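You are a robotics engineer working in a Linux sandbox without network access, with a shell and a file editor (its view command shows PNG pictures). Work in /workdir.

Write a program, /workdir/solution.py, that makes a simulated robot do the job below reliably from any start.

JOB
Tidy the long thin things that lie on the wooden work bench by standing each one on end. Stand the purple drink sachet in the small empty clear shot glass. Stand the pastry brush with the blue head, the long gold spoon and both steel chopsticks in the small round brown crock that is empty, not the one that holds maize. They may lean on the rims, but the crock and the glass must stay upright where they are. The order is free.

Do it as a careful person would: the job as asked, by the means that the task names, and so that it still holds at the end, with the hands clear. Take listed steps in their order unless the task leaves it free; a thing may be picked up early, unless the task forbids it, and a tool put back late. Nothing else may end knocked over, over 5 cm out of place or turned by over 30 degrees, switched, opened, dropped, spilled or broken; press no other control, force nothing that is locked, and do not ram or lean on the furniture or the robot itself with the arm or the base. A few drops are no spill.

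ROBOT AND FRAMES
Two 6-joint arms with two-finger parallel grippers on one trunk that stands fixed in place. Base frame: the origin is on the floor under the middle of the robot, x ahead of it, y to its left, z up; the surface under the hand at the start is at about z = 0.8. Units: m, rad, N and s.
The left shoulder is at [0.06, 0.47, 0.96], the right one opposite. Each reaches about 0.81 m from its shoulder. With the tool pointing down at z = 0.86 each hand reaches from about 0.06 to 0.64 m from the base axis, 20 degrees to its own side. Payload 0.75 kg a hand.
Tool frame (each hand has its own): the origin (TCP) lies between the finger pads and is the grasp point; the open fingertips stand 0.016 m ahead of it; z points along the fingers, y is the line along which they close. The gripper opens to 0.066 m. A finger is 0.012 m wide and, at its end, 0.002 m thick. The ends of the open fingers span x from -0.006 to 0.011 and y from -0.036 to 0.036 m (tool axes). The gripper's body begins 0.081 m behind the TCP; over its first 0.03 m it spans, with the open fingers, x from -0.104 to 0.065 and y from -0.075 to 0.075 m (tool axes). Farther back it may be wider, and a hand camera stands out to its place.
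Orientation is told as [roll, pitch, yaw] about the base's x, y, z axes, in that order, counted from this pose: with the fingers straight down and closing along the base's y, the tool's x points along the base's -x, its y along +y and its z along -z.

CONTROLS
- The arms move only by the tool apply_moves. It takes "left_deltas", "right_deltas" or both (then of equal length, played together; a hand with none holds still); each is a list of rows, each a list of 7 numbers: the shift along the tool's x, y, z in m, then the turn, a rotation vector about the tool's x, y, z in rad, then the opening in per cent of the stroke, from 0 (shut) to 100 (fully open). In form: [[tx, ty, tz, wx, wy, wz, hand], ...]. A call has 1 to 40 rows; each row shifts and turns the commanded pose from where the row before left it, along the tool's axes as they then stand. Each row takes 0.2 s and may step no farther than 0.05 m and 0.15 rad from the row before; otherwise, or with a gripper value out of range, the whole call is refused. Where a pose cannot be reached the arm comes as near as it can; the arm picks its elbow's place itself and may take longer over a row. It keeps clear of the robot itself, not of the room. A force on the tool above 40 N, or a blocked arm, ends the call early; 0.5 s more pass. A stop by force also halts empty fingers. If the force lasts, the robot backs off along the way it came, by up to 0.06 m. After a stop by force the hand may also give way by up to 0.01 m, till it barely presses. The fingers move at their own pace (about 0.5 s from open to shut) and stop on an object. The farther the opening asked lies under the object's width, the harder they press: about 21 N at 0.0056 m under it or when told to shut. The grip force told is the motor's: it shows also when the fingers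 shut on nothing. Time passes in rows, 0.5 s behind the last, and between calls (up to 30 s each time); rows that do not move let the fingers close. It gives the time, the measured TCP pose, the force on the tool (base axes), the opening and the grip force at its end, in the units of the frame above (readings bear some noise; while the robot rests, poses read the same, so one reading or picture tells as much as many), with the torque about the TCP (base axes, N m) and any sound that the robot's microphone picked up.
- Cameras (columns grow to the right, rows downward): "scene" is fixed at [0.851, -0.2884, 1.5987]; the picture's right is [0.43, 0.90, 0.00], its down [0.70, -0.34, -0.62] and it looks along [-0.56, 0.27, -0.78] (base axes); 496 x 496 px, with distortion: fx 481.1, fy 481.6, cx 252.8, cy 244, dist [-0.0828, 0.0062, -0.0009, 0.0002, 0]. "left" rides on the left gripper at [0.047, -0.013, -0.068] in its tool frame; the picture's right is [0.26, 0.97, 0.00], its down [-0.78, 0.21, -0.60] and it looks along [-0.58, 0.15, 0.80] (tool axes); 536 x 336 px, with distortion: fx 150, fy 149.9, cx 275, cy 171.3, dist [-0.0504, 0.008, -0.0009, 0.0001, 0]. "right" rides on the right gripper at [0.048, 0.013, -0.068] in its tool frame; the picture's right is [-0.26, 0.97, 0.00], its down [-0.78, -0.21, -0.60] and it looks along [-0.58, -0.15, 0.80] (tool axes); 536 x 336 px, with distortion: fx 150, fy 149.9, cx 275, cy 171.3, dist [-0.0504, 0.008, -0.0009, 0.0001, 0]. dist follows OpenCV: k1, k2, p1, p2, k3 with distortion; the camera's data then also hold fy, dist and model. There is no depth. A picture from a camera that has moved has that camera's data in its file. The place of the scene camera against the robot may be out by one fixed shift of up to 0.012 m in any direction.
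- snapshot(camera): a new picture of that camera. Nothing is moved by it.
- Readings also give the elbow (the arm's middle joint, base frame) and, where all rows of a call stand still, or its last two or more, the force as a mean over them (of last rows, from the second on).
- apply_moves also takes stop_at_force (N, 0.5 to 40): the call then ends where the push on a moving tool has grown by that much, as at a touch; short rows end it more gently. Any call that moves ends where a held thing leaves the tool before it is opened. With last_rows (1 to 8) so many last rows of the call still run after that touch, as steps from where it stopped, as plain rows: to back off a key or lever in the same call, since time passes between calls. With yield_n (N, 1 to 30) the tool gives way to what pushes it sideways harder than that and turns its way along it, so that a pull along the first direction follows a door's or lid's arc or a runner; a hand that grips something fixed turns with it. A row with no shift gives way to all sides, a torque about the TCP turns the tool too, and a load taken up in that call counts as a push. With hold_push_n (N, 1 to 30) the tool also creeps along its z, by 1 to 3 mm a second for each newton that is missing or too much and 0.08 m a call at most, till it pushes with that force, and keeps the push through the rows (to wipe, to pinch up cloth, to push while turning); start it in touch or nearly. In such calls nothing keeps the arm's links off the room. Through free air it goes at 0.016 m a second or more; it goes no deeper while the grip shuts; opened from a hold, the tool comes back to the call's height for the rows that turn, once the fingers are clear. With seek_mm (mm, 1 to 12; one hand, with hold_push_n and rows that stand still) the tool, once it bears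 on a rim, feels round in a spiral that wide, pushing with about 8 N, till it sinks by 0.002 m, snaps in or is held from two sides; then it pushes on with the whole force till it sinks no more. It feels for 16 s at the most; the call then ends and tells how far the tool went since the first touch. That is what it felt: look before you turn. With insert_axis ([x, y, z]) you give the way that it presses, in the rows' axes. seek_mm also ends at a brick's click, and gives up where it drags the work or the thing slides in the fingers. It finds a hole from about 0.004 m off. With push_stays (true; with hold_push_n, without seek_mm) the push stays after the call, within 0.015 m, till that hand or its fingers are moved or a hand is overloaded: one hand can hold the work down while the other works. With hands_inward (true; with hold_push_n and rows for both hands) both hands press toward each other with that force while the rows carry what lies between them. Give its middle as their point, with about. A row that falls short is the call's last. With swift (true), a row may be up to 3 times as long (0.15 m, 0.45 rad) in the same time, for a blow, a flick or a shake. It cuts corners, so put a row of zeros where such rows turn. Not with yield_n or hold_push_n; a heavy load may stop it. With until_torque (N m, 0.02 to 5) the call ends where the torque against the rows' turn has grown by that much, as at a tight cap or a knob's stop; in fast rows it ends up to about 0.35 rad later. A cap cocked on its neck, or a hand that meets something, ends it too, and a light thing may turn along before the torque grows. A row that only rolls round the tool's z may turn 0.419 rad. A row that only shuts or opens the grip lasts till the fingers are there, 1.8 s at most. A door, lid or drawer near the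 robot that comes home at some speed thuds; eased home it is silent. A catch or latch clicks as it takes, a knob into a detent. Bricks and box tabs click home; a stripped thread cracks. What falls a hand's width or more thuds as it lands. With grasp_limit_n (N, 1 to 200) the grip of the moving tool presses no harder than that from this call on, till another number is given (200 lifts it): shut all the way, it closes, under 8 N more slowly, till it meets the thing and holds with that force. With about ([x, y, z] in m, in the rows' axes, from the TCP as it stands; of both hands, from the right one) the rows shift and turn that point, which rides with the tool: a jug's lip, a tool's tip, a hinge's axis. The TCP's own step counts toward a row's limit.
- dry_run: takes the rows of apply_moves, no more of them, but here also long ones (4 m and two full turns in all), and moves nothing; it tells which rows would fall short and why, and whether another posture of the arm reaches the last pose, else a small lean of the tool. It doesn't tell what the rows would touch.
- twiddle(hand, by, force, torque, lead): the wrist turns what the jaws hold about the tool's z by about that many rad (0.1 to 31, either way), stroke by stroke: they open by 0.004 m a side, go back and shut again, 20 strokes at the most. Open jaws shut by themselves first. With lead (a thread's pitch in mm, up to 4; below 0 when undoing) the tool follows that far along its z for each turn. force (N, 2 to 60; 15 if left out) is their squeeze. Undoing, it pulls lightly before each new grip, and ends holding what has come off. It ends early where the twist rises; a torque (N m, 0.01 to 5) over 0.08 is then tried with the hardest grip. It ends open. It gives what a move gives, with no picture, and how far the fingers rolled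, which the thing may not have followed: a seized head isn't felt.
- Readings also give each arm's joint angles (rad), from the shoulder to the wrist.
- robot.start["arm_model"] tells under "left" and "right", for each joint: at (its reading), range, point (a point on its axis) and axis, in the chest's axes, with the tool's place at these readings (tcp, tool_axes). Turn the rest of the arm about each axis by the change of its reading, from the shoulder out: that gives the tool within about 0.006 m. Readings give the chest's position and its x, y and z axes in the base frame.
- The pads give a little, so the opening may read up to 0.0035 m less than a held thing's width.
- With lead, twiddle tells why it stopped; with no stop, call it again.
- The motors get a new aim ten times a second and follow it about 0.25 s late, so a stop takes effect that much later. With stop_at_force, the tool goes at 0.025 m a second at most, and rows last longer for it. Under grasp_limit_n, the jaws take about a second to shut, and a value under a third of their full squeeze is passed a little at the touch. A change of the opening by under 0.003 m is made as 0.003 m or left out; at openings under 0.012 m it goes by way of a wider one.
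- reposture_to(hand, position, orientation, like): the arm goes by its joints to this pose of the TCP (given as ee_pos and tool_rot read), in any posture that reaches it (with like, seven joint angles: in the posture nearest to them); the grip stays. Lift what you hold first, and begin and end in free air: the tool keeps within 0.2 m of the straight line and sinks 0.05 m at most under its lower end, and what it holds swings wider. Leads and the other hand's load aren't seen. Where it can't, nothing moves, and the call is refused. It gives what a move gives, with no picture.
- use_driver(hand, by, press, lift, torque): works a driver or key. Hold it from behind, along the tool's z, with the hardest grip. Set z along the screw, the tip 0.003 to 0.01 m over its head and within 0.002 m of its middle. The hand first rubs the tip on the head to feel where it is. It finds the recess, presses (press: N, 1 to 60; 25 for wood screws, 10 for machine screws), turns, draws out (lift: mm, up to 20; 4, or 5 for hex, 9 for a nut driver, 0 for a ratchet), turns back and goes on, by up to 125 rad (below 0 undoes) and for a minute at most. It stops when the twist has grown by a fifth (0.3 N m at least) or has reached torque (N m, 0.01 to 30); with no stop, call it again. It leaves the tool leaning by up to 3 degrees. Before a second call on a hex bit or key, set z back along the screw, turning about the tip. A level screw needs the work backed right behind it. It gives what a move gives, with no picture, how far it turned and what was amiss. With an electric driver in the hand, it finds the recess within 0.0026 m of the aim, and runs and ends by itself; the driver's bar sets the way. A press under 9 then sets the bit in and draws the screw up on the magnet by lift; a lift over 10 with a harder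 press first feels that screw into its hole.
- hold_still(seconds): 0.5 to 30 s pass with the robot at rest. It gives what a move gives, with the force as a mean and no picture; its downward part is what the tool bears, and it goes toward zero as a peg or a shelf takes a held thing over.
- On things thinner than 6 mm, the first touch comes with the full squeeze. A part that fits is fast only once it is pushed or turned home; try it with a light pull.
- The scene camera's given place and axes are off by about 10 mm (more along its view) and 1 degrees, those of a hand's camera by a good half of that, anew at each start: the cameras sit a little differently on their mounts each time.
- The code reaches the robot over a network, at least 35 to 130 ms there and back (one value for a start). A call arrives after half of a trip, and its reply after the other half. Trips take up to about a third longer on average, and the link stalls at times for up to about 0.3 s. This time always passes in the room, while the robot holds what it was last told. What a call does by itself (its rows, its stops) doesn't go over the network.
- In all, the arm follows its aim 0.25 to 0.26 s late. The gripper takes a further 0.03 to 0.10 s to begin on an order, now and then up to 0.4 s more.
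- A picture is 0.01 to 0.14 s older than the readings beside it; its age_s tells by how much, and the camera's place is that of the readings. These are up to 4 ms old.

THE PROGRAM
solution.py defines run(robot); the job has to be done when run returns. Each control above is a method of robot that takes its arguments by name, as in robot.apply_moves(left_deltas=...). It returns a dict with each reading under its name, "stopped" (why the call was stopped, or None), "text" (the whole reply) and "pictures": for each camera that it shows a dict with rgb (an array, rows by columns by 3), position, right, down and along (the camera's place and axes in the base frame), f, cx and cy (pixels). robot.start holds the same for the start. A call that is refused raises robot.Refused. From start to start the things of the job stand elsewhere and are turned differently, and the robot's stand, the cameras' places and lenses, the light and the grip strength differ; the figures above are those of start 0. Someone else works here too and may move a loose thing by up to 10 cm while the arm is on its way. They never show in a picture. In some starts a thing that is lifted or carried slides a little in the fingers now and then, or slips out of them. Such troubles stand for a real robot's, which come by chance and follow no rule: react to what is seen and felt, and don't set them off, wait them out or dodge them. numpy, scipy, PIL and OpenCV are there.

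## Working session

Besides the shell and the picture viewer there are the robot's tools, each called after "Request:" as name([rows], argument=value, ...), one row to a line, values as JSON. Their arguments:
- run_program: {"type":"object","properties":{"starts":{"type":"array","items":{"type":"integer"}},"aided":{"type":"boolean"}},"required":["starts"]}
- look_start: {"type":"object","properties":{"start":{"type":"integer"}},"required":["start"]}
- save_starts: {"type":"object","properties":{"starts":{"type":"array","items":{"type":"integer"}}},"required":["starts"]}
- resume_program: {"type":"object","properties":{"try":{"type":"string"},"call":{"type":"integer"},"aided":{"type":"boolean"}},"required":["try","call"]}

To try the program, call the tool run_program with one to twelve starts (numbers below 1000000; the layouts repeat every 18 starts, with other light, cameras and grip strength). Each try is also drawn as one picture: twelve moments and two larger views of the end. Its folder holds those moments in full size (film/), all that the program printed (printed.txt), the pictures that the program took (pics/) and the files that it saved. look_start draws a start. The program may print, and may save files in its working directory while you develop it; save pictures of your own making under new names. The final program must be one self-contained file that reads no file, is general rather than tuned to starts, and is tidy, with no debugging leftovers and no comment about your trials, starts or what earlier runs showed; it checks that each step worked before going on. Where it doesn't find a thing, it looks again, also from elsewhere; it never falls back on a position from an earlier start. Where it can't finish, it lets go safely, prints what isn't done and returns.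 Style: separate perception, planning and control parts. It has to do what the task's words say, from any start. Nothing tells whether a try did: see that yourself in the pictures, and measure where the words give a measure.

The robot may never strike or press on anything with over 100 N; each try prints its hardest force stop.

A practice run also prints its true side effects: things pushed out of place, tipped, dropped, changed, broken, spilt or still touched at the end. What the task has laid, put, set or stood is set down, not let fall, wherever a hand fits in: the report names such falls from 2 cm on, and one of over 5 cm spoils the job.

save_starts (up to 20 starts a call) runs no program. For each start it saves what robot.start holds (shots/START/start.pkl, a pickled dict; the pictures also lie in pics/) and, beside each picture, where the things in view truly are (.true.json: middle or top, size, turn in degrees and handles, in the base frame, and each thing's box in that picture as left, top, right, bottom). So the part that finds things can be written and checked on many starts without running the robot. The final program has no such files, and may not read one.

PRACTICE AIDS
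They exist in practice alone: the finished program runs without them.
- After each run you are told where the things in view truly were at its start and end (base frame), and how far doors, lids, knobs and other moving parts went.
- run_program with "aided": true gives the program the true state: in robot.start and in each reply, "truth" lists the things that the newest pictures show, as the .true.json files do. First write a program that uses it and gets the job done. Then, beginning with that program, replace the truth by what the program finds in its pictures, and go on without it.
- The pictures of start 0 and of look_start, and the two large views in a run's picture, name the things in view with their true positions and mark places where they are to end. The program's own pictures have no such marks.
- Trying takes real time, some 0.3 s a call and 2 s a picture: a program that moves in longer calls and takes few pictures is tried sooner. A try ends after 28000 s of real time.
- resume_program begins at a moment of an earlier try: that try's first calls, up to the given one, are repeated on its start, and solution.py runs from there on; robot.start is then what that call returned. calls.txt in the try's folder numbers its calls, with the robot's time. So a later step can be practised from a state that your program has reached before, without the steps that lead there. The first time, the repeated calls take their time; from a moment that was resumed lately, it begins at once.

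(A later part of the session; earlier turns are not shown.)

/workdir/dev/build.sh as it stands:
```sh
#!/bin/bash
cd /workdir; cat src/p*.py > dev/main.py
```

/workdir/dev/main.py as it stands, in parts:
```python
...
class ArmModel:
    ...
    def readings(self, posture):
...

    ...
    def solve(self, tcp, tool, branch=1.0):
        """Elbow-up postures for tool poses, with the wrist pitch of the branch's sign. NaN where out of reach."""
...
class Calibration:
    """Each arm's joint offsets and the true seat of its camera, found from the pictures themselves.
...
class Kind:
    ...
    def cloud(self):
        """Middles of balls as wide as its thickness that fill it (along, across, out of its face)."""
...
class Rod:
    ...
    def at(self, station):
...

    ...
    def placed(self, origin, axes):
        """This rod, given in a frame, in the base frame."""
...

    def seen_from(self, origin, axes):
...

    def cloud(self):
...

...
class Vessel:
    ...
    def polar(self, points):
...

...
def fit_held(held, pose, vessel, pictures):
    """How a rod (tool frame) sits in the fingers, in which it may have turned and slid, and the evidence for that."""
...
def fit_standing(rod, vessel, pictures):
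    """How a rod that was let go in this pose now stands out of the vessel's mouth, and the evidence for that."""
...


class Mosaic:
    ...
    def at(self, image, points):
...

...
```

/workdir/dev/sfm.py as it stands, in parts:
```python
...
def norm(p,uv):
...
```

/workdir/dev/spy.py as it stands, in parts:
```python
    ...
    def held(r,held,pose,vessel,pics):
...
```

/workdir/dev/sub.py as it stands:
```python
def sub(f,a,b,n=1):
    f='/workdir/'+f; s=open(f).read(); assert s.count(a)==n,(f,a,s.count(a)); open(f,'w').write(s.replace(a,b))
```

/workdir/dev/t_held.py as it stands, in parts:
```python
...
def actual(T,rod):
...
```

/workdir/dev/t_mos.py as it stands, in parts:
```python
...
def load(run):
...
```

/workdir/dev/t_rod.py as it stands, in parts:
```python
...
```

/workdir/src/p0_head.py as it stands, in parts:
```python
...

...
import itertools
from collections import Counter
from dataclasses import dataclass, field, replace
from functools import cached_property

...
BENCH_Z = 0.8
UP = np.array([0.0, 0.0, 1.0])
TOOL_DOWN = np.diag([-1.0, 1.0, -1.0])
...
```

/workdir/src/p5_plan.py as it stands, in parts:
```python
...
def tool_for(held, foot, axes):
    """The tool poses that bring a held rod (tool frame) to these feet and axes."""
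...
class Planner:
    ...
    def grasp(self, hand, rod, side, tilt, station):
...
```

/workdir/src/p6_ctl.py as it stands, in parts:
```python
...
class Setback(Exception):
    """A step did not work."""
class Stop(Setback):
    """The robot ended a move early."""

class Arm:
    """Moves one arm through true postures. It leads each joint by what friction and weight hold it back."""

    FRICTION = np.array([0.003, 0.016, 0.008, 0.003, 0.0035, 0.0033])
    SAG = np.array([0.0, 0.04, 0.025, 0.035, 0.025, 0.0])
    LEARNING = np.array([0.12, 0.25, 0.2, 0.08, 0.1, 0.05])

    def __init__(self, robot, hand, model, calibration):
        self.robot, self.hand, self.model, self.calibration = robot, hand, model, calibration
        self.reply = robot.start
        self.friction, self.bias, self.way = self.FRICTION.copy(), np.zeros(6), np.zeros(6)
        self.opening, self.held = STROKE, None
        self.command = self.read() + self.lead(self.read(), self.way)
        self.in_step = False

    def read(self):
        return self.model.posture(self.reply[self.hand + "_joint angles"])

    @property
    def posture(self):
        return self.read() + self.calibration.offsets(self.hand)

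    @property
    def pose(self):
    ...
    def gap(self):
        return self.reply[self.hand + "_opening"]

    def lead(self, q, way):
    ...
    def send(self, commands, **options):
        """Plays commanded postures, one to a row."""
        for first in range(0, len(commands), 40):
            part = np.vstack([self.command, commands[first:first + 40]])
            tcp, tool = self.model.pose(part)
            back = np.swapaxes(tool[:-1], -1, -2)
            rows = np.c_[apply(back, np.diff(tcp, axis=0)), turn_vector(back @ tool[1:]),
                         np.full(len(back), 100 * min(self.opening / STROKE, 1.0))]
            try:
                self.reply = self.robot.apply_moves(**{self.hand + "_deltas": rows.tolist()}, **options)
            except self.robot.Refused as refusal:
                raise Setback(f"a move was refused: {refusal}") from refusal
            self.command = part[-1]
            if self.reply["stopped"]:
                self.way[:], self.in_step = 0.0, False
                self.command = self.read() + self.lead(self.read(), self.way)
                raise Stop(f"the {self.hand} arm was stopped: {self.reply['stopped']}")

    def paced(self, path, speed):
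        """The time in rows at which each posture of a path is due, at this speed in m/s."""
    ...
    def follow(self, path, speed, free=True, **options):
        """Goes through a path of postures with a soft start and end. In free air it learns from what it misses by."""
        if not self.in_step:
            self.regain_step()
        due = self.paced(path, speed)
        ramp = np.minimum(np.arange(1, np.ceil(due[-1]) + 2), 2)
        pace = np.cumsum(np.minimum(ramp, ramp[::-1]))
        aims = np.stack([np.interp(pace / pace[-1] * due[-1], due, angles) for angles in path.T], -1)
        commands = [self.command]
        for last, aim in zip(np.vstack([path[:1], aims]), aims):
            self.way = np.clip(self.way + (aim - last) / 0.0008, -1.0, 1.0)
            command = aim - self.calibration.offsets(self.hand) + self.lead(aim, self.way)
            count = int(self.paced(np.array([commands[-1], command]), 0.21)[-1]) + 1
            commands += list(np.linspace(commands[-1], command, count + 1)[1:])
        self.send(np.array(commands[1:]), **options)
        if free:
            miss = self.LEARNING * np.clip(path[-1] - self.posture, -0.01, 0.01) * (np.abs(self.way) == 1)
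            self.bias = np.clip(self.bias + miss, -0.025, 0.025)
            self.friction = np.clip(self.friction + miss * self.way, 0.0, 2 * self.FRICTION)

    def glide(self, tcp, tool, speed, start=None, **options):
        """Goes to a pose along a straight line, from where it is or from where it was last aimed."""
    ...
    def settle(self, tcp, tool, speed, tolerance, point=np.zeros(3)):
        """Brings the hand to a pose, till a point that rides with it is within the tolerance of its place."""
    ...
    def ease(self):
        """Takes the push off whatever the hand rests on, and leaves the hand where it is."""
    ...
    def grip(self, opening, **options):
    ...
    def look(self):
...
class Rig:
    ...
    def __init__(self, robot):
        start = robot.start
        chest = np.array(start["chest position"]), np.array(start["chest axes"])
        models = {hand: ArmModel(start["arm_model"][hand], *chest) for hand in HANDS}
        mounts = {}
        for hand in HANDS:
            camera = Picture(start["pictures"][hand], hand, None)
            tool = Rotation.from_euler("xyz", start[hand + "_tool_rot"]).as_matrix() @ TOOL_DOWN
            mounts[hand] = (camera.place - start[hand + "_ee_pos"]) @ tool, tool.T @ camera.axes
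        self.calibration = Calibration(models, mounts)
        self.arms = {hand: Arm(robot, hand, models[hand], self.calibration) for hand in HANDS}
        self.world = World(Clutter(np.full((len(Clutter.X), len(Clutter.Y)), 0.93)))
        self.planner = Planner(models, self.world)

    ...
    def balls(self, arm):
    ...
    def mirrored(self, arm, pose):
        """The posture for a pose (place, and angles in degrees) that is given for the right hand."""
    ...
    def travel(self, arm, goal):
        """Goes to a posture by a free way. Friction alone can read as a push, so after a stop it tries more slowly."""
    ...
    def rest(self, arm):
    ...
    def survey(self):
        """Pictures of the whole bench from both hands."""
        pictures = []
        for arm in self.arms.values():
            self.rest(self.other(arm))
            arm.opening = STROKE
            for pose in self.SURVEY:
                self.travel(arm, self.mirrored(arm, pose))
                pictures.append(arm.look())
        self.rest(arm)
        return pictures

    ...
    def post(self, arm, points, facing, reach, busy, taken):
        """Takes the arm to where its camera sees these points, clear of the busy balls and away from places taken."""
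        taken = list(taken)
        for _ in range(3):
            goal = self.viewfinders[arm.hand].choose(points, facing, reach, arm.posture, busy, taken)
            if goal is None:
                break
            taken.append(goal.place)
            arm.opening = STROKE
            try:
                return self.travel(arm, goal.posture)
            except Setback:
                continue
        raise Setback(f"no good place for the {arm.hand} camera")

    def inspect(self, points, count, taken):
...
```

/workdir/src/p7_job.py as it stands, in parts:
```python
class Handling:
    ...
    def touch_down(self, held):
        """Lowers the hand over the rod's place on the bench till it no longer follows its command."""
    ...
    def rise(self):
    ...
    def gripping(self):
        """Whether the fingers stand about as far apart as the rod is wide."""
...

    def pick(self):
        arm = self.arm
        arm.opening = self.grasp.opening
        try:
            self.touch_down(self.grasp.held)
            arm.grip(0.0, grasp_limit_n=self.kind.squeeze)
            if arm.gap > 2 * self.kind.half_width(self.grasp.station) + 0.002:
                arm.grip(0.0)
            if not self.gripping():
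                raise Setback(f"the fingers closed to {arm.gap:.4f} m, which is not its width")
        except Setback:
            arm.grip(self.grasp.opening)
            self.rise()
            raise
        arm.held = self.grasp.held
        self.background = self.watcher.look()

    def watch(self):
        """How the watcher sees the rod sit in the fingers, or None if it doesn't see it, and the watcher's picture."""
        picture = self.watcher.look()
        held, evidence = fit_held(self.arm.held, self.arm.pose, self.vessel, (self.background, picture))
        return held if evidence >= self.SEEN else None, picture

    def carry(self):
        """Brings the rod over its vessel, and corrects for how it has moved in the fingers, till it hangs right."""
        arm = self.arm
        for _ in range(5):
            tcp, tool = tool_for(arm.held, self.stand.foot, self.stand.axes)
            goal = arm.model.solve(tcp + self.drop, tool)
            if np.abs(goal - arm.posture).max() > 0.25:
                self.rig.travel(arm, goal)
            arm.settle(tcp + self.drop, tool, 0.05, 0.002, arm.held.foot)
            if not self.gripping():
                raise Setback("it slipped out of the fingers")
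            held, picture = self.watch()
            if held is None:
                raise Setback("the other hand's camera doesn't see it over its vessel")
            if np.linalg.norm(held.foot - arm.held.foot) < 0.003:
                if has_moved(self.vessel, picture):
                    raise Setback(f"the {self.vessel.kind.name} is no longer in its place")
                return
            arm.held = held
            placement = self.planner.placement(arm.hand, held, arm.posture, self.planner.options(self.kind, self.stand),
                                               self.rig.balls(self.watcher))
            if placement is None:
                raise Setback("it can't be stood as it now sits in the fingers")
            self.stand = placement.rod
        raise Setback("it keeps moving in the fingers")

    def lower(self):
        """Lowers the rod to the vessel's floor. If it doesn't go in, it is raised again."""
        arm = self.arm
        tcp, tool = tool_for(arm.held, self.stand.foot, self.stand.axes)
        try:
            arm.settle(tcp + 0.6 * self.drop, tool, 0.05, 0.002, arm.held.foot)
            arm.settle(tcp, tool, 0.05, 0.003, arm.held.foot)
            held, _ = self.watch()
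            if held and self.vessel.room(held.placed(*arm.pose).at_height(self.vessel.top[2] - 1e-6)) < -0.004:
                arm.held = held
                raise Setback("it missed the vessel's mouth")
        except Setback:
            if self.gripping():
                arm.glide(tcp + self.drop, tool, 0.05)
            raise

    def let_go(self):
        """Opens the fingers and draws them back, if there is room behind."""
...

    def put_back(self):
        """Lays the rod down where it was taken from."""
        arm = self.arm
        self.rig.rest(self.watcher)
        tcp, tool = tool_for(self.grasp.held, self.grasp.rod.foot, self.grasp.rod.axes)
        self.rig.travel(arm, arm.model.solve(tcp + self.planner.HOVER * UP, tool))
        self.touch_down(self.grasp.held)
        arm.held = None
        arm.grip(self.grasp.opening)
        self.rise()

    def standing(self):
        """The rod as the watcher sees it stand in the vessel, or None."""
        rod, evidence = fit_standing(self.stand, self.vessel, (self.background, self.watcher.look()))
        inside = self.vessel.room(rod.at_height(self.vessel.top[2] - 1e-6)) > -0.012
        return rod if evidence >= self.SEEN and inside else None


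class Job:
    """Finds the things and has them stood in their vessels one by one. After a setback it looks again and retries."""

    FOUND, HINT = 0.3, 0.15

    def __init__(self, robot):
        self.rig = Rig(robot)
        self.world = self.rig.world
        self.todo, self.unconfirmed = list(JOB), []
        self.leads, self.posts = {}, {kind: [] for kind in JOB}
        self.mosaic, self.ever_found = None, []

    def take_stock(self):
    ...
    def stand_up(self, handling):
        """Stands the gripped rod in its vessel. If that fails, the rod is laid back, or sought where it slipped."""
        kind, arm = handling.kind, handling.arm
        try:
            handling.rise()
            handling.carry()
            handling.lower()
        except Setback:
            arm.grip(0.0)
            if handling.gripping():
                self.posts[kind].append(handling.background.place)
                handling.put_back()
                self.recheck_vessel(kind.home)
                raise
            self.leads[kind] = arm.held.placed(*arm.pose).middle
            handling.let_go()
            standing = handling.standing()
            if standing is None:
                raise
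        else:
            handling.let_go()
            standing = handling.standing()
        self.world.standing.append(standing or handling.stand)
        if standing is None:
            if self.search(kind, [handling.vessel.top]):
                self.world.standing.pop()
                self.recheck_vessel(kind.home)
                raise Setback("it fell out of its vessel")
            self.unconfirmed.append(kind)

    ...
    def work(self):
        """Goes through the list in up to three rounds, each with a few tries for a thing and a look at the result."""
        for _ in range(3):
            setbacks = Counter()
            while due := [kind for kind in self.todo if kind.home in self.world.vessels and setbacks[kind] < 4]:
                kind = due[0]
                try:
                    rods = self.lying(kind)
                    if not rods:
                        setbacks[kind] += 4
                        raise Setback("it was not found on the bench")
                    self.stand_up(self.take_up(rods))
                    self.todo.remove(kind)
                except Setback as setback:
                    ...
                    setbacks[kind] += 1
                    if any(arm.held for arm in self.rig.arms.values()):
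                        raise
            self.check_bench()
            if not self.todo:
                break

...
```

```bash
cd /workdir; sh dev/build.sh; cd dev; cat > t_held2.py <<'E'
from t_held import *
import main
for run in sys.argv[1:]:
  s,log,x=load(run); print(run)
  piv=lambda r:np.degrees(np.arctan2(r.axes[2,0],np.abs(r.axes[0,0])))
  for e in x['ev']:
    if e[0]=='plan': g=e[3]
    if e[0]=='held':
        (new,evd),old,pose,v,pics=e[3:]; t=actual(e[2],old.placed(*pose))
        n2,e2=main.fit_held(g.held,pose,v,pics)
        if t:
            tt=t.seen_from(*pose); d=(n2.placed(*pose).foot-t.foot)*1000
            print(e[1],old.kind.name[-5:],'%.2f %.2f'%(evd,e2),'piv nominal %.1f fit %.1f true %.1f'%(piv(g.held),piv(n2),piv(tt)),'foot err',d)
    if e[0]=='standing':
        (new,evd),old,v,pics=e[3:]; t=actual(e[2],old); n2,e2=main.fit_standing(old,v,pics)
        print(e[1],'   STAND',old.kind.name[-5:],'%.2f %.2f'%(evd,e2),*(('lean fit %.0f true %.0f'%(np.degrees(np.arccos(n2.axes[2,0])),np.degrees(np.arccos(t.axes[2,0]))),'top err',1000*(n2.at(n2.kind.length)-t.at(t.kind.length))) if t else ()))
E
python t_held2.py 010_start201 010_start202 010_start203 010_start204 010_start206
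```

```text
010_start201
58 achet 0.71 0.72 piv nominal -10.0 fit -9.7 true -10.5 foot err [+1. -3. -3.]
60 achet 0.72 0.72 piv nominal -10.0 fit -9.7 true -10.2 foot err [+2. -2. -5.]
63 achet 0.62 0.61 piv nominal -10.0 fit -10.0 true -10.6 foot err [+2. -2. -3.]
66    STAND achet 0.58 0.56 lean fit 19 true 24 top err [+17. -15.  +5.]
80 brush 0.64 0.64 piv nominal -20.0 fit -18.4 true -19.9 foot err [+0. -3. +1.]
82 brush 0.60 0.64 piv nominal -20.0 fit -20.8 true -20.6 foot err [+4. -4. -0.]
84 brush 0.60 0.62 piv nominal -20.0 fit -20.5 true -20.4 foot err [+4. -3. +0.]
86 brush 0.61 0.65 piv nominal -20.0 fit -20.8 true -20.0 foot err [+6. -2. +0.]
88 brush 0.53 0.63 piv nominal -20.0 fit -20.5 true -20.6 foot err [+3. -4. -0.]
124 brush 0.57 0.56 piv nominal -20.0 fit -21.3 true -20.4 foot err [+4. -4. -1.]
126 brush 0.52 0.50 piv nominal -20.0 fit -21.6 true -20.8 foot err [+4. -2. +0.]
128 brush 0.50 0.57 piv nominal -20.0 fit -20.1 true -20.3 foot err [+4. -3. +0.]
130 brush 0.45 0.56 piv nominal -20.0 fit -20.9 true -20.2 foot err [+5. -3. +0.]
133 brush 0.35 0.59 piv nominal -20.0 fit -19.7 true -20.7 foot err [+1. -4. +0.]
169 brush 0.57 0.57 piv nominal -20.0 fit -21.5 true -19.8 foot err [+5. -1. +0.]
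171 brush 0.57 0.54 piv nominal -20.0 fit -20.1 true -20.2 foot err [+2. -1. -1.]
173 brush 0.54 0.56 piv nominal -20.0 fit -20.0 true -20.6 foot err [+0. -1. +0.]
175 brush 0.51 0.56 piv nominal -20.0 fit -19.2 true -20.1 foot err [+0. -2. -1.]
177 brush 0.48 0.53 piv nominal -20.0 fit -19.7 true -20.0 foot err [+1. -2. -1.]
213 brush 0.63 0.62 piv nominal -20.0 fit -19.0 true -19.9 foot err [+1. -2. -0.]
216 brush 0.59 0.58 piv nominal -20.0 fit -15.7 true -20.2 foot err [-10.  -6.  +3.]
219    STAND brush 0.66 0.66 lean fit 12 true 12 top err [+4. -8. +2.]
235 spoon 0.64 0.63 piv nominal -10.0 fit -9.1 true -9.2 foot err [+0. -3. +0.]
237 spoon 0.64 0.64 piv nominal -10.0 fit -8.5 true -9.1 foot err [-1. -2. -0.]
240 spoon 0.69 0.69 piv nominal -10.0 fit -11.2 true -9.3 foot err [+4. -4. +1.]
243    STAND spoon 0.75 0.74 lean fit 16 true 15 top err [-3. -6. +1.]
258 stick 0.77 0.82 piv nominal -10.0 fit -10.1 true -10.1 foot err [+2. -3. -2.]
261 stick 0.69 0.82 piv nominal -10.0 fit -10.0 true -9.4 foot err [+1. -3. -1.]
263 stick 0.67 0.85 piv nominal -10.0 fit -9.9 true -10.1 foot err [+3. -4. -1.]
265 stick 0.56 0.81 piv nominal -10.0 fit -10.2 true -10.1 foot err [+2. -4. -0.]
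267 stick 0.50 0.85 piv nominal -10.0 fit -10.1 true -10.2 foot err [+2. -4. -2.]
010_start202
58 achet 0.60 0.59 piv nominal -0.0 fit -2.3 true 0.2 foot err [+7. -3. -1.]
60 achet 0.57 0.57 piv nominal -0.0 fit -4.2 true 0.2 foot err [+9. -4. -1.]
63 achet 0.65 0.66 piv nominal -0.0 fit -0.3 true 0.2 foot err [+5. -2. -1.]
66    STAND achet 0.66 0.67 lean fit 20 true 23 top err [+6. +4. +4.]
82 brush 0.63 0.62 piv nominal -10.0 fit -9.5 true -10.2 foot err [+2. +0. -2.]
84 brush 0.64 0.63 piv nominal -10.0 fit -10.7 true -10.7 foot err [+4. +1. -2.]
87 brush 0.76 0.75 piv nominal -10.0 fit -10.1 true -10.9 foot err [+3. +0. -2.]
90    STAND brush 0.69 0.68 lean fit 16 true 14 top err [+9. -2. +1.]
105 spoon 0.66 0.69 piv nominal -20.0 fit -19.4 true -19.2 foot err [+4. +1. -3.]
107 spoon 0.57 0.65 piv nominal -20.0 fit -19.5 true -19.4 foot err [+3. +1. -3.]
109 spoon 0.48 0.63 piv nominal -20.0 fit -18.1 true -19.4 foot err [+2. +2. -4.]
111 spoon 0.42 0.57 piv nominal -20.0 fit -18.4 true -19.0 foot err [+3. +0. -3.]
113 spoon 0.58 0.53 piv nominal -20.0 fit -18.9 true -19.0 foot err [+3. +1. -3.]
149 spoon 0.64 0.63 piv nominal -20.0 fit -19.7 true -19.5 foot err [+3. -0. +2.]
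153 spoon 0.67 0.65 piv nominal -20.0 fit -19.5 true -19.1 foot err [+4. +1. +3.]
156    STAND spoon 0.60 0.56 lean fit 22 true 19 top err [-6. -4. +1.]
172 stick 0.71 0.71 piv nominal -30.0 fit -30.1 true -30.0 foot err [+5. +1. +1.]
174 stick 0.67 0.65 piv nominal -30.0 fit -30.1 true -29.7 foot err [+6. +0. +2.]
177 stick 0.69 0.66 piv nominal -30.0 fit -30.2 true -29.9 foot err [+5. -1. +2.]
180    STAND stick 0.66 0.66 lean fit 13 true 14 top err [+9. +3. +3.]
197 stick 0.69 0.71 piv nominal -10.0 fit -9.7 true -9.7 foot err [+5. -1. -2.]
199 stick 0.70 0.71 piv nominal -10.0 fit -10.1 true -9.3 foot err [+6. +2. -3.]
202 stick 0.73 0.71 piv nominal -10.0 fit -9.9 true -9.7 foot err [+6. -0. -3.]
206 stick 0.65 0.64 piv nominal -10.0 fit -10.2 true -9.2 foot err [+7. +1. -3.]
209    STAND stick 0.79 0.80 lean fit 17 true 16 top err [-1. +1. +1.]
010_start203
61 achet 0.62 0.60 piv nominal -20.0 fit -20.3 true -19.5 foot err [+7. +3. +0.]
64 achet 0.59 0.59 piv nominal -20.0 fit -20.4 true -20.2 foot err [+6. +3. -1.]
67 achet 0.65 0.64 piv nominal -20.0 fit -19.5 true -19.8 foot err [+5. +2. -1.]
70    STAND achet 0.47 0.47 lean fit 15 true 22 top err [+10.  +2.  +7.]
84 brush 0.62 0.63 piv nominal -0.0 fit -0.7 true 0.0 foot err [+3. +5. +1.]
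86 brush 0.62 0.61 piv nominal -0.0 fit 2.0 true 0.2 foot err [+2. +0. -2.]
87 brush 0.62 0.61 piv nominal -0.0 fit 2.1 true 0.2 foot err [+2. +0. -2.]
90 brush 0.75 0.73 piv nominal -0.0 fit -0.3 true 0.4 foot err [+4. +5. +0.]
93    STAND brush 0.79 0.79 lean fit 13 true 13 top err [+1. +5. +1.]
108 spoon 0.60 0.57 piv nominal -20.0 fit -19.7 true -19.6 foot err [+5. +5. -2.]
111 spoon 0.55 0.55 piv nominal -20.0 fit -18.1 true -19.6 foot err [+5. +6. -1.]
114 spoon 0.61 0.61 piv nominal -20.0 fit -19.9 true -19.0 foot err [+5. +2. -0.]
117    STAND spoon 0.65 0.65 lean fit 14 true 16 top err [-4. +1. +4.]
132 stick 0.64 0.62 piv nominal -10.0 fit -11.9 true -12.2 foot err [+5. +3. -3.]
135 stick 0.65 0.65 piv nominal -10.0 fit -11.4 true -11.3 foot err [+4. +1. -2.]
138 stick 0.70 0.70 piv nominal -10.0 fit -11.7 true -12.2 foot err [+3. +2. -2.]
141    STAND stick 0.71 0.67 lean fit 12 true 12 top err [+6. +8. +2.]
158 stick 0.57 0.57 piv nominal 15.0 fit 15.9 true 15.5 foot err [+3. +1. +2.]
160 stick 0.58 0.59 piv nominal 15.0 fit 14.4 true 15.5 foot err [+5. +3. +1.]
161 stick 0.59 0.59 piv nominal 15.0 fit 14.9 true 15.6 foot err [+4. +2. -0.]
164 stick 0.56 0.56 piv nominal 15.0 fit 12.5 true 15.6 foot err [+12.  +6.  +2.]
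167    STAND stick 0.65 0.61 lean fit 6 true 7 top err [+6. +2. +3.]
010_start204
57 achet 0.53 0.51 piv nominal -10.0 fit -10.0 true -10.5 foot err [-3. -2. +5.]
59 achet 0.52 0.52 piv nominal -10.0 fit -11.4 true -9.6 foot err [-3. +0. +5.]
63 achet 0.61 0.58 piv nominal -10.0 fit -14.7 true -9.6 foot err [-1. +3. +4.]
66    STAND achet 0.55 0.49 lean fit 20 true 24 top err [+1. -8. +5.]
82 brush 0.81 0.80 piv nominal -10.0 fit -8.8 true -9.0 foot err [-4. +1. +5.]
84 brush 0.79 0.79 piv nominal -10.0 fit -8.4 true -8.9 foot err [-5. +1. +5.]
87 brush 0.77 0.78 piv nominal -10.0 fit -8.5 true -9.5 foot err [-5. +1. +6.]
90    STAND brush 0.77 0.78 lean fit 12 true 12 top err [-2. +0. +2.]
106 spoon 0.58 0.55 piv nominal -0.0 fit 1.2 true 0.9 foot err [-6. +4. +2.]
108 spoon 0.61 0.57 piv nominal -0.0 fit 2.2 true 1.0 foot err [-8. +5. +1.]
111 spoon 0.55 0.54 piv nominal -0.0 fit -2.1 true 1.0 foot err [-1. -1. +5.]
114    STAND spoon 0.57 0.58 lean fit 15 true 13 top err [-12. -11.  +1.]
127 stick 0.67 0.68 piv nominal -0.0 fit -0.2 true -0.4 foot err [-2. +2. +2.]
129 stick 0.61 0.69 piv nominal -0.0 fit -0.2 true 0.1 foot err [-3. +2. +3.]
131 stick 0.58 0.69 piv nominal -0.0 fit 0.0 true -0.8 foot err [-2. -0. +2.]
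133 stick 0.47 0.59 piv nominal -0.0 fit 0.5 true 0.3 foot err [-4. +2. +2.]
135 stick 0.36 0.63 piv nominal -0.0 fit -0.2 true -0.6 foot err [-3. +1. +2.]
010_start206
58 achet 0.61 0.61 piv nominal -0.0 fit 0.2 true -0.4 foot err [+3. -3. -1.]
60 achet 0.59 0.60 piv nominal -0.0 fit -0.1 true -0.1 foot err [+3. -2. -0.]
62 achet 0.61 0.62 piv nominal -0.0 fit 0.6 true -0.3 foot err [+3. -3. +0.]
64 achet 0.57 0.59 piv nominal -0.0 fit 0.4 true 0.1 foot err [+3. -3. +0.]
66 achet 0.59 0.61 piv nominal -0.0 fit 0.1 true 0.2 foot err [+2. -1. -1.]
103 achet 0.59 0.53 piv nominal -20.0 fit -20.7 true -19.5 foot err [+1. -3. +4.]
105 achet 0.58 0.55 piv nominal -20.0 fit -20.2 true -19.4 foot err [+2. -3. +4.]
108 achet 0.56 0.58 piv nominal -20.0 fit -23.8 true -19.8 foot err [+4. -0. +4.]
111    STAND achet 0.63 0.60 lean fit 29 true 24 top err [+2. -6. -3.]
127 brush 0.79 0.78 piv nominal 15.0 fit 12.3 true 11.8 foot err [+3. -0. -1.]
129 brush 0.76 0.76 piv nominal 15.0 fit 11.9 true 12.5 foot err [+1. +2. +0.]
133 brush 0.81 0.81 piv nominal 15.0 fit 12.1 true 12.6 foot err [+1. +1. -1.]
136    STAND brush 0.77 0.77 lean fit 14 true 13 top err [+9. -2. +1.]
154    STAND spoon 0.47 0.38 lean fit 16 true 88 top err [ +42. -245. +201.]
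173 stick 0.68 0.65 piv nominal -10.0 fit -11.4 true -11.3 foot err [+5. -0. +7.]
176 stick 0.69 0.68 piv nominal -10.0 fit -11.3 true -11.8 foot err [+4. -1. +7.]
182 stick 0.66 0.61 piv nominal -10.0 fit -13.7 true -11.5 foot err [+9. +1. +8.]
185    STAND stick 0.67 0.67 lean fit 30 true 36 top err [-18. +26. +13.]
303 stick 0.58 0.57 piv nominal 15.0 fit 13.0 true 12.9 foot err [+3. +1. -2.]
305 stick 0.62 0.64 piv nominal 15.0 fit 12.5 true 12.5 foot err [+2. +1. -2.]
307 stick 0.61 0.63 piv nominal 15.0 fit 13.0 true 12.7 foot err [+3. +2. -2.]
309 stick 0.54 0.61 piv nominal 15.0 fit 13.6 true 12.9 foot err [+2. +1. -2.]
311 stick 0.51 0.62 piv nominal 15.0 fit 12.4 true 12.7 foot err [+2. +2. -2.]
347 stick 0.69 0.68 piv nominal 15.0 fit 15.5 true 14.7 foot err [+2. +2. -1.]
349 stick 0.63 0.68 piv nominal 15.0 fit 15.7 true 14.4 foot err [+0. +1. -1.]
351 stick 0.66 0.66 piv nominal 15.0 fit 16.3 true 14.5 foot err [+1. +2. -2.]
353 stick 0.69 0.70 piv nominal 15.0 fit 15.7 true 15.1 foot err [+2. +2. -1.]
356 stick 0.72 0.69 piv nominal 15.0 fit 15.4 true 15.0 foot err [+1. +0. -1.]
359    STAND stick 0.72 0.73 lean fit 29 true 35 top err [ +8. -15. +13.]
```

```bash
cd /workdir/dev; python - <<'E'
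from sub import sub
sub('src/p0_head.py','from collections import Counter\n','from collections import Counter\nfrom contextlib import suppress\n')
f='src/p6_ctl.py'
sub(f,'''class Arm:
    """Moves one arm''','''class Link:
    """Makes the calls that move the arms. It keeps the last readings, and the hands whose commanded poses are known."""

    def __init__(self, robot):
        self.robot, self.readings, self.in_step = robot, robot.start, set()

    def move(self, control, **arguments):
        try:
            self.readings = control(**arguments)
        except self.robot.Refused as refusal:
            raise Setback(f"a move was refused ({refusal})") from refusal
        reason = self.readings["stopped"] or ("out of reach" in self.readings["text"] and "out of reach")
        if reason:
            self.in_step.clear()
            raise Stop(f"a move was stopped ({reason})")


class Arm:
    """Moves one arm''')
sub(f,'''    def __init__(self, robot, hand, model, calibration):
        self.robot, self.hand, self.model, self.calibration = robot, hand, model, calibration
        self.reply = robot.start
''','''    def __init__(self, link, hand, model, calibration):
        self.link, self.robot, self.hand, self.model, self.calibration = link, link.robot, hand, model, calibration
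''')
sub(f,'''        self.command = self.read() + self.lead(self.read(), self.way)
        self.in_step = False

    def read(self):
        return self.model.posture(self.reply[self.hand + "_joint angles"])
''','''        self.command = self.read()

    def read(self):
        return self.model.posture(self.link.readings[self.hand + "_joint angles"])
''')
sub(f,'return self.reply[self.hand + "_opening"]','return self.link.readings[self.hand + "_opening"]')
sub(f,'''        self.command = self.read() + self.lead(self.read(), self.way)
        tcp, tool = self.model.pose(self.command)
        try:
            self.reply = self.robot.reposture_to(
                hand=self.hand, position=tcp.tolist(), like=self.model.readings(self.command).tolist(),
                orientation=Rotation.from_matrix(tool @ TOOL_DOWN).as_euler("xyz").tolist())
            self.in_step = not self.reply["stopped"]
        except self.robot.Refused:
            self.in_step = False
''','''        self.way = np.zeros(6)
        self.command = self.read() + self.lead(self.read(), self.way)
        tcp, tool = self.model.pose(self.command)
        with suppress(Setback):
            self.link.move(self.robot.reposture_to, hand=self.hand, position=tcp.tolist(),
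                           orientation=Rotation.from_matrix(tool @ TOOL_DOWN).as_euler("xyz").tolist(),
                           like=self.model.readings(self.command).tolist())
            self.link.in_step.add(self.hand)
''')
sub(f,'''            try:
                self.reply = self.robot.apply_moves(**{self.hand + "_deltas": rows.tolist()}, **options)
            except self.robot.Refused as refusal:
                raise Setback(f"a move was refused: {refusal}") from refusal
            self.command = part[-1]
            if self.reply["stopped"]:
                self.way[:], self.in_step = 0.0, False
                self.command = self.read() + self.lead(self.read(), self.way)
                raise Stop(f"the {self.hand} arm was stopped: {self.reply['stopped']}")
''','''            self.link.move(self.robot.apply_moves, **{self.hand + "_deltas": rows.tolist()}, **options)
            self.command = part[-1]
''')
sub(f,'if not self.in_step:','if self.hand not in self.link.in_step:')
sub(f,'''        self.calibration = Calibration(models, mounts)
        self.arms = {hand: Arm(robot, hand,''','''        self.calibration, link = Calibration(models, mounts), Link(robot)
        self.arms = {hand: Arm(link, hand,''')
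sub(f,'''                self.travel(arm, self.mirrored(arm, pose))
                pictures.append(arm.look())
''','''                with suppress(Setback):
                    self.travel(arm, self.mirrored(arm, pose))
                pictures.append(arm.look())
''')
sub(f,'''            try:
                return self.travel(arm, goal.posture)
            except Setback:
                continue
''','''            with suppress(Setback):
                return self.travel(arm, goal.posture)
''')
f='src/p7_job.py'
sub(f,'''        held, evidence = fit_held(self.arm.held, self.arm.pose,''','''        held, evidence = fit_held(self.grasp.held, self.arm.pose,''')
sub(f,'''        for _ in range(5):
            tcp, tool = tool_for(arm.held, self.stand.foot''','''        for tolerance in (0.003, 0.004, 0.006, 0.008):
            tcp, tool = tool_for(arm.held, self.stand.foot''')
sub(f,'if np.linalg.norm(held.foot - arm.held.foot) < 0.003:','if np.linalg.norm(held.foot - arm.held.foot) < tolerance:')
sub(f,'''            arm.settle(tcp, tool, 0.05, 0.003, arm.held.foot)
            held, _''','''            arm.settle(tcp + 0.012 * UP, tool, 0.05, 0.002, arm.held.foot)
            arm.glide(tcp, tool, 0.03, start=tcp + 0.012 * UP, free=False)
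            arm.ease()
            held, _''')
s=open('/workdir/'+f).read()
a=s.index('    def put_back'); b=s.index('    def standing')
s=s[:a]+'''    def put_back(self):
        """Lays the rod down where it was taken from. If it doesn't get there, it tries again from higher up."""
        arm = self.arm
        tcp, tool = tool_for(self.grasp.held, self.grasp.rod.foot, self.grasp.rod.axes)
        for _ in range(3):
            with suppress(Setback):
                self.rig.rest(self.watcher)
            with suppress(Setback):
                self.rig.travel(arm, arm.model.solve(tcp + self.planner.HOVER * UP, tool))
                self.touch_down(self.grasp.held)
                arm.held = None
                arm.grip(self.grasp.opening)
                return self.rise()
            if arm.held is None or not self.gripping():
                break
            with suppress(Setback):
                self.rise()
        else:
            self.sink()
        self.let_go()

    def sink(self):
        """Lowers the hand till the rod, or the hand, meets whatever lies below."""
        tcp, tool = self.arm.pose
        middles, radii = self.rig.balls(self.arm)
        lowest = min(self.arm.held.placed(tcp, tool).cloud()[:, 2].min(), (middles[:, 2] - radii).min())
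        with suppress(Setback):
            self.arm.glide(tcp - (lowest - BENCH_Z - 0.01) * UP, tool, 0.025, free=False, stop_at_force=12.0)

'''+s[b:]
open('/workdir/'+f,'w').write(s)
sub(f,'''            self.leads[kind] = arm.held.placed(*arm.pose).middle
            handling.let_go()
            standing = handling.standing()
            if standing is None:
''','''            lost = arm.held.placed(*arm.pose)
            self.leads[kind] = lost.middle
            handling.let_go()
            over_vessel = handling.vessel.polar(lost.foot)[0] < kind.home.outer[-1] and lost.axes[2, 0] > 0.7
            standing = handling.standing() if over_vessel else None
            if standing is None:
''')
sub(f,'''                    if any(arm.held for arm in self.rig.arms.values()):
                        raise
''','''''')
sub(f,'FOUND, HINT = 0.3, 0.15','FOUND, HINT = 0.3, 0.2')
E
cd ..; sh dev/build.sh; python -c "
import sys; sys.path.insert(0,'dev'); import spy"; cat solution.py; grep -n "stopped" runs/010_start206/calls.txt | head
```

```text
import sys; sys.path.insert(0,'/workdir/dev')
from spy import run
```

```bash
cd /workdir/dev; python - <<'E'
from sub import sub
f='src/p7_job.py'
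sub(f,'''    def pick(self):
''','''    def still_holds(self):
        """Whether the rod is still there when the fingers have had the time to close."""
        with suppress(Setback):
            self.arm.grip(0.0)
        return self.gripping()

    def pick(self):
''')
sub(f,'''            if self.gripping():
                arm.glide(tcp + self.drop''','''            if self.still_holds():
                arm.glide(tcp + self.drop''')
sub(f,'if arm.held is None or not self.gripping():','if arm.held is None or not self.still_holds():')
sub(f,'''            arm.grip(0.0)
            if handling.gripping():
''','''            if handling.still_holds():
''')
E
cd ..; sh dev/build.sh
```

```text
(no output)
```

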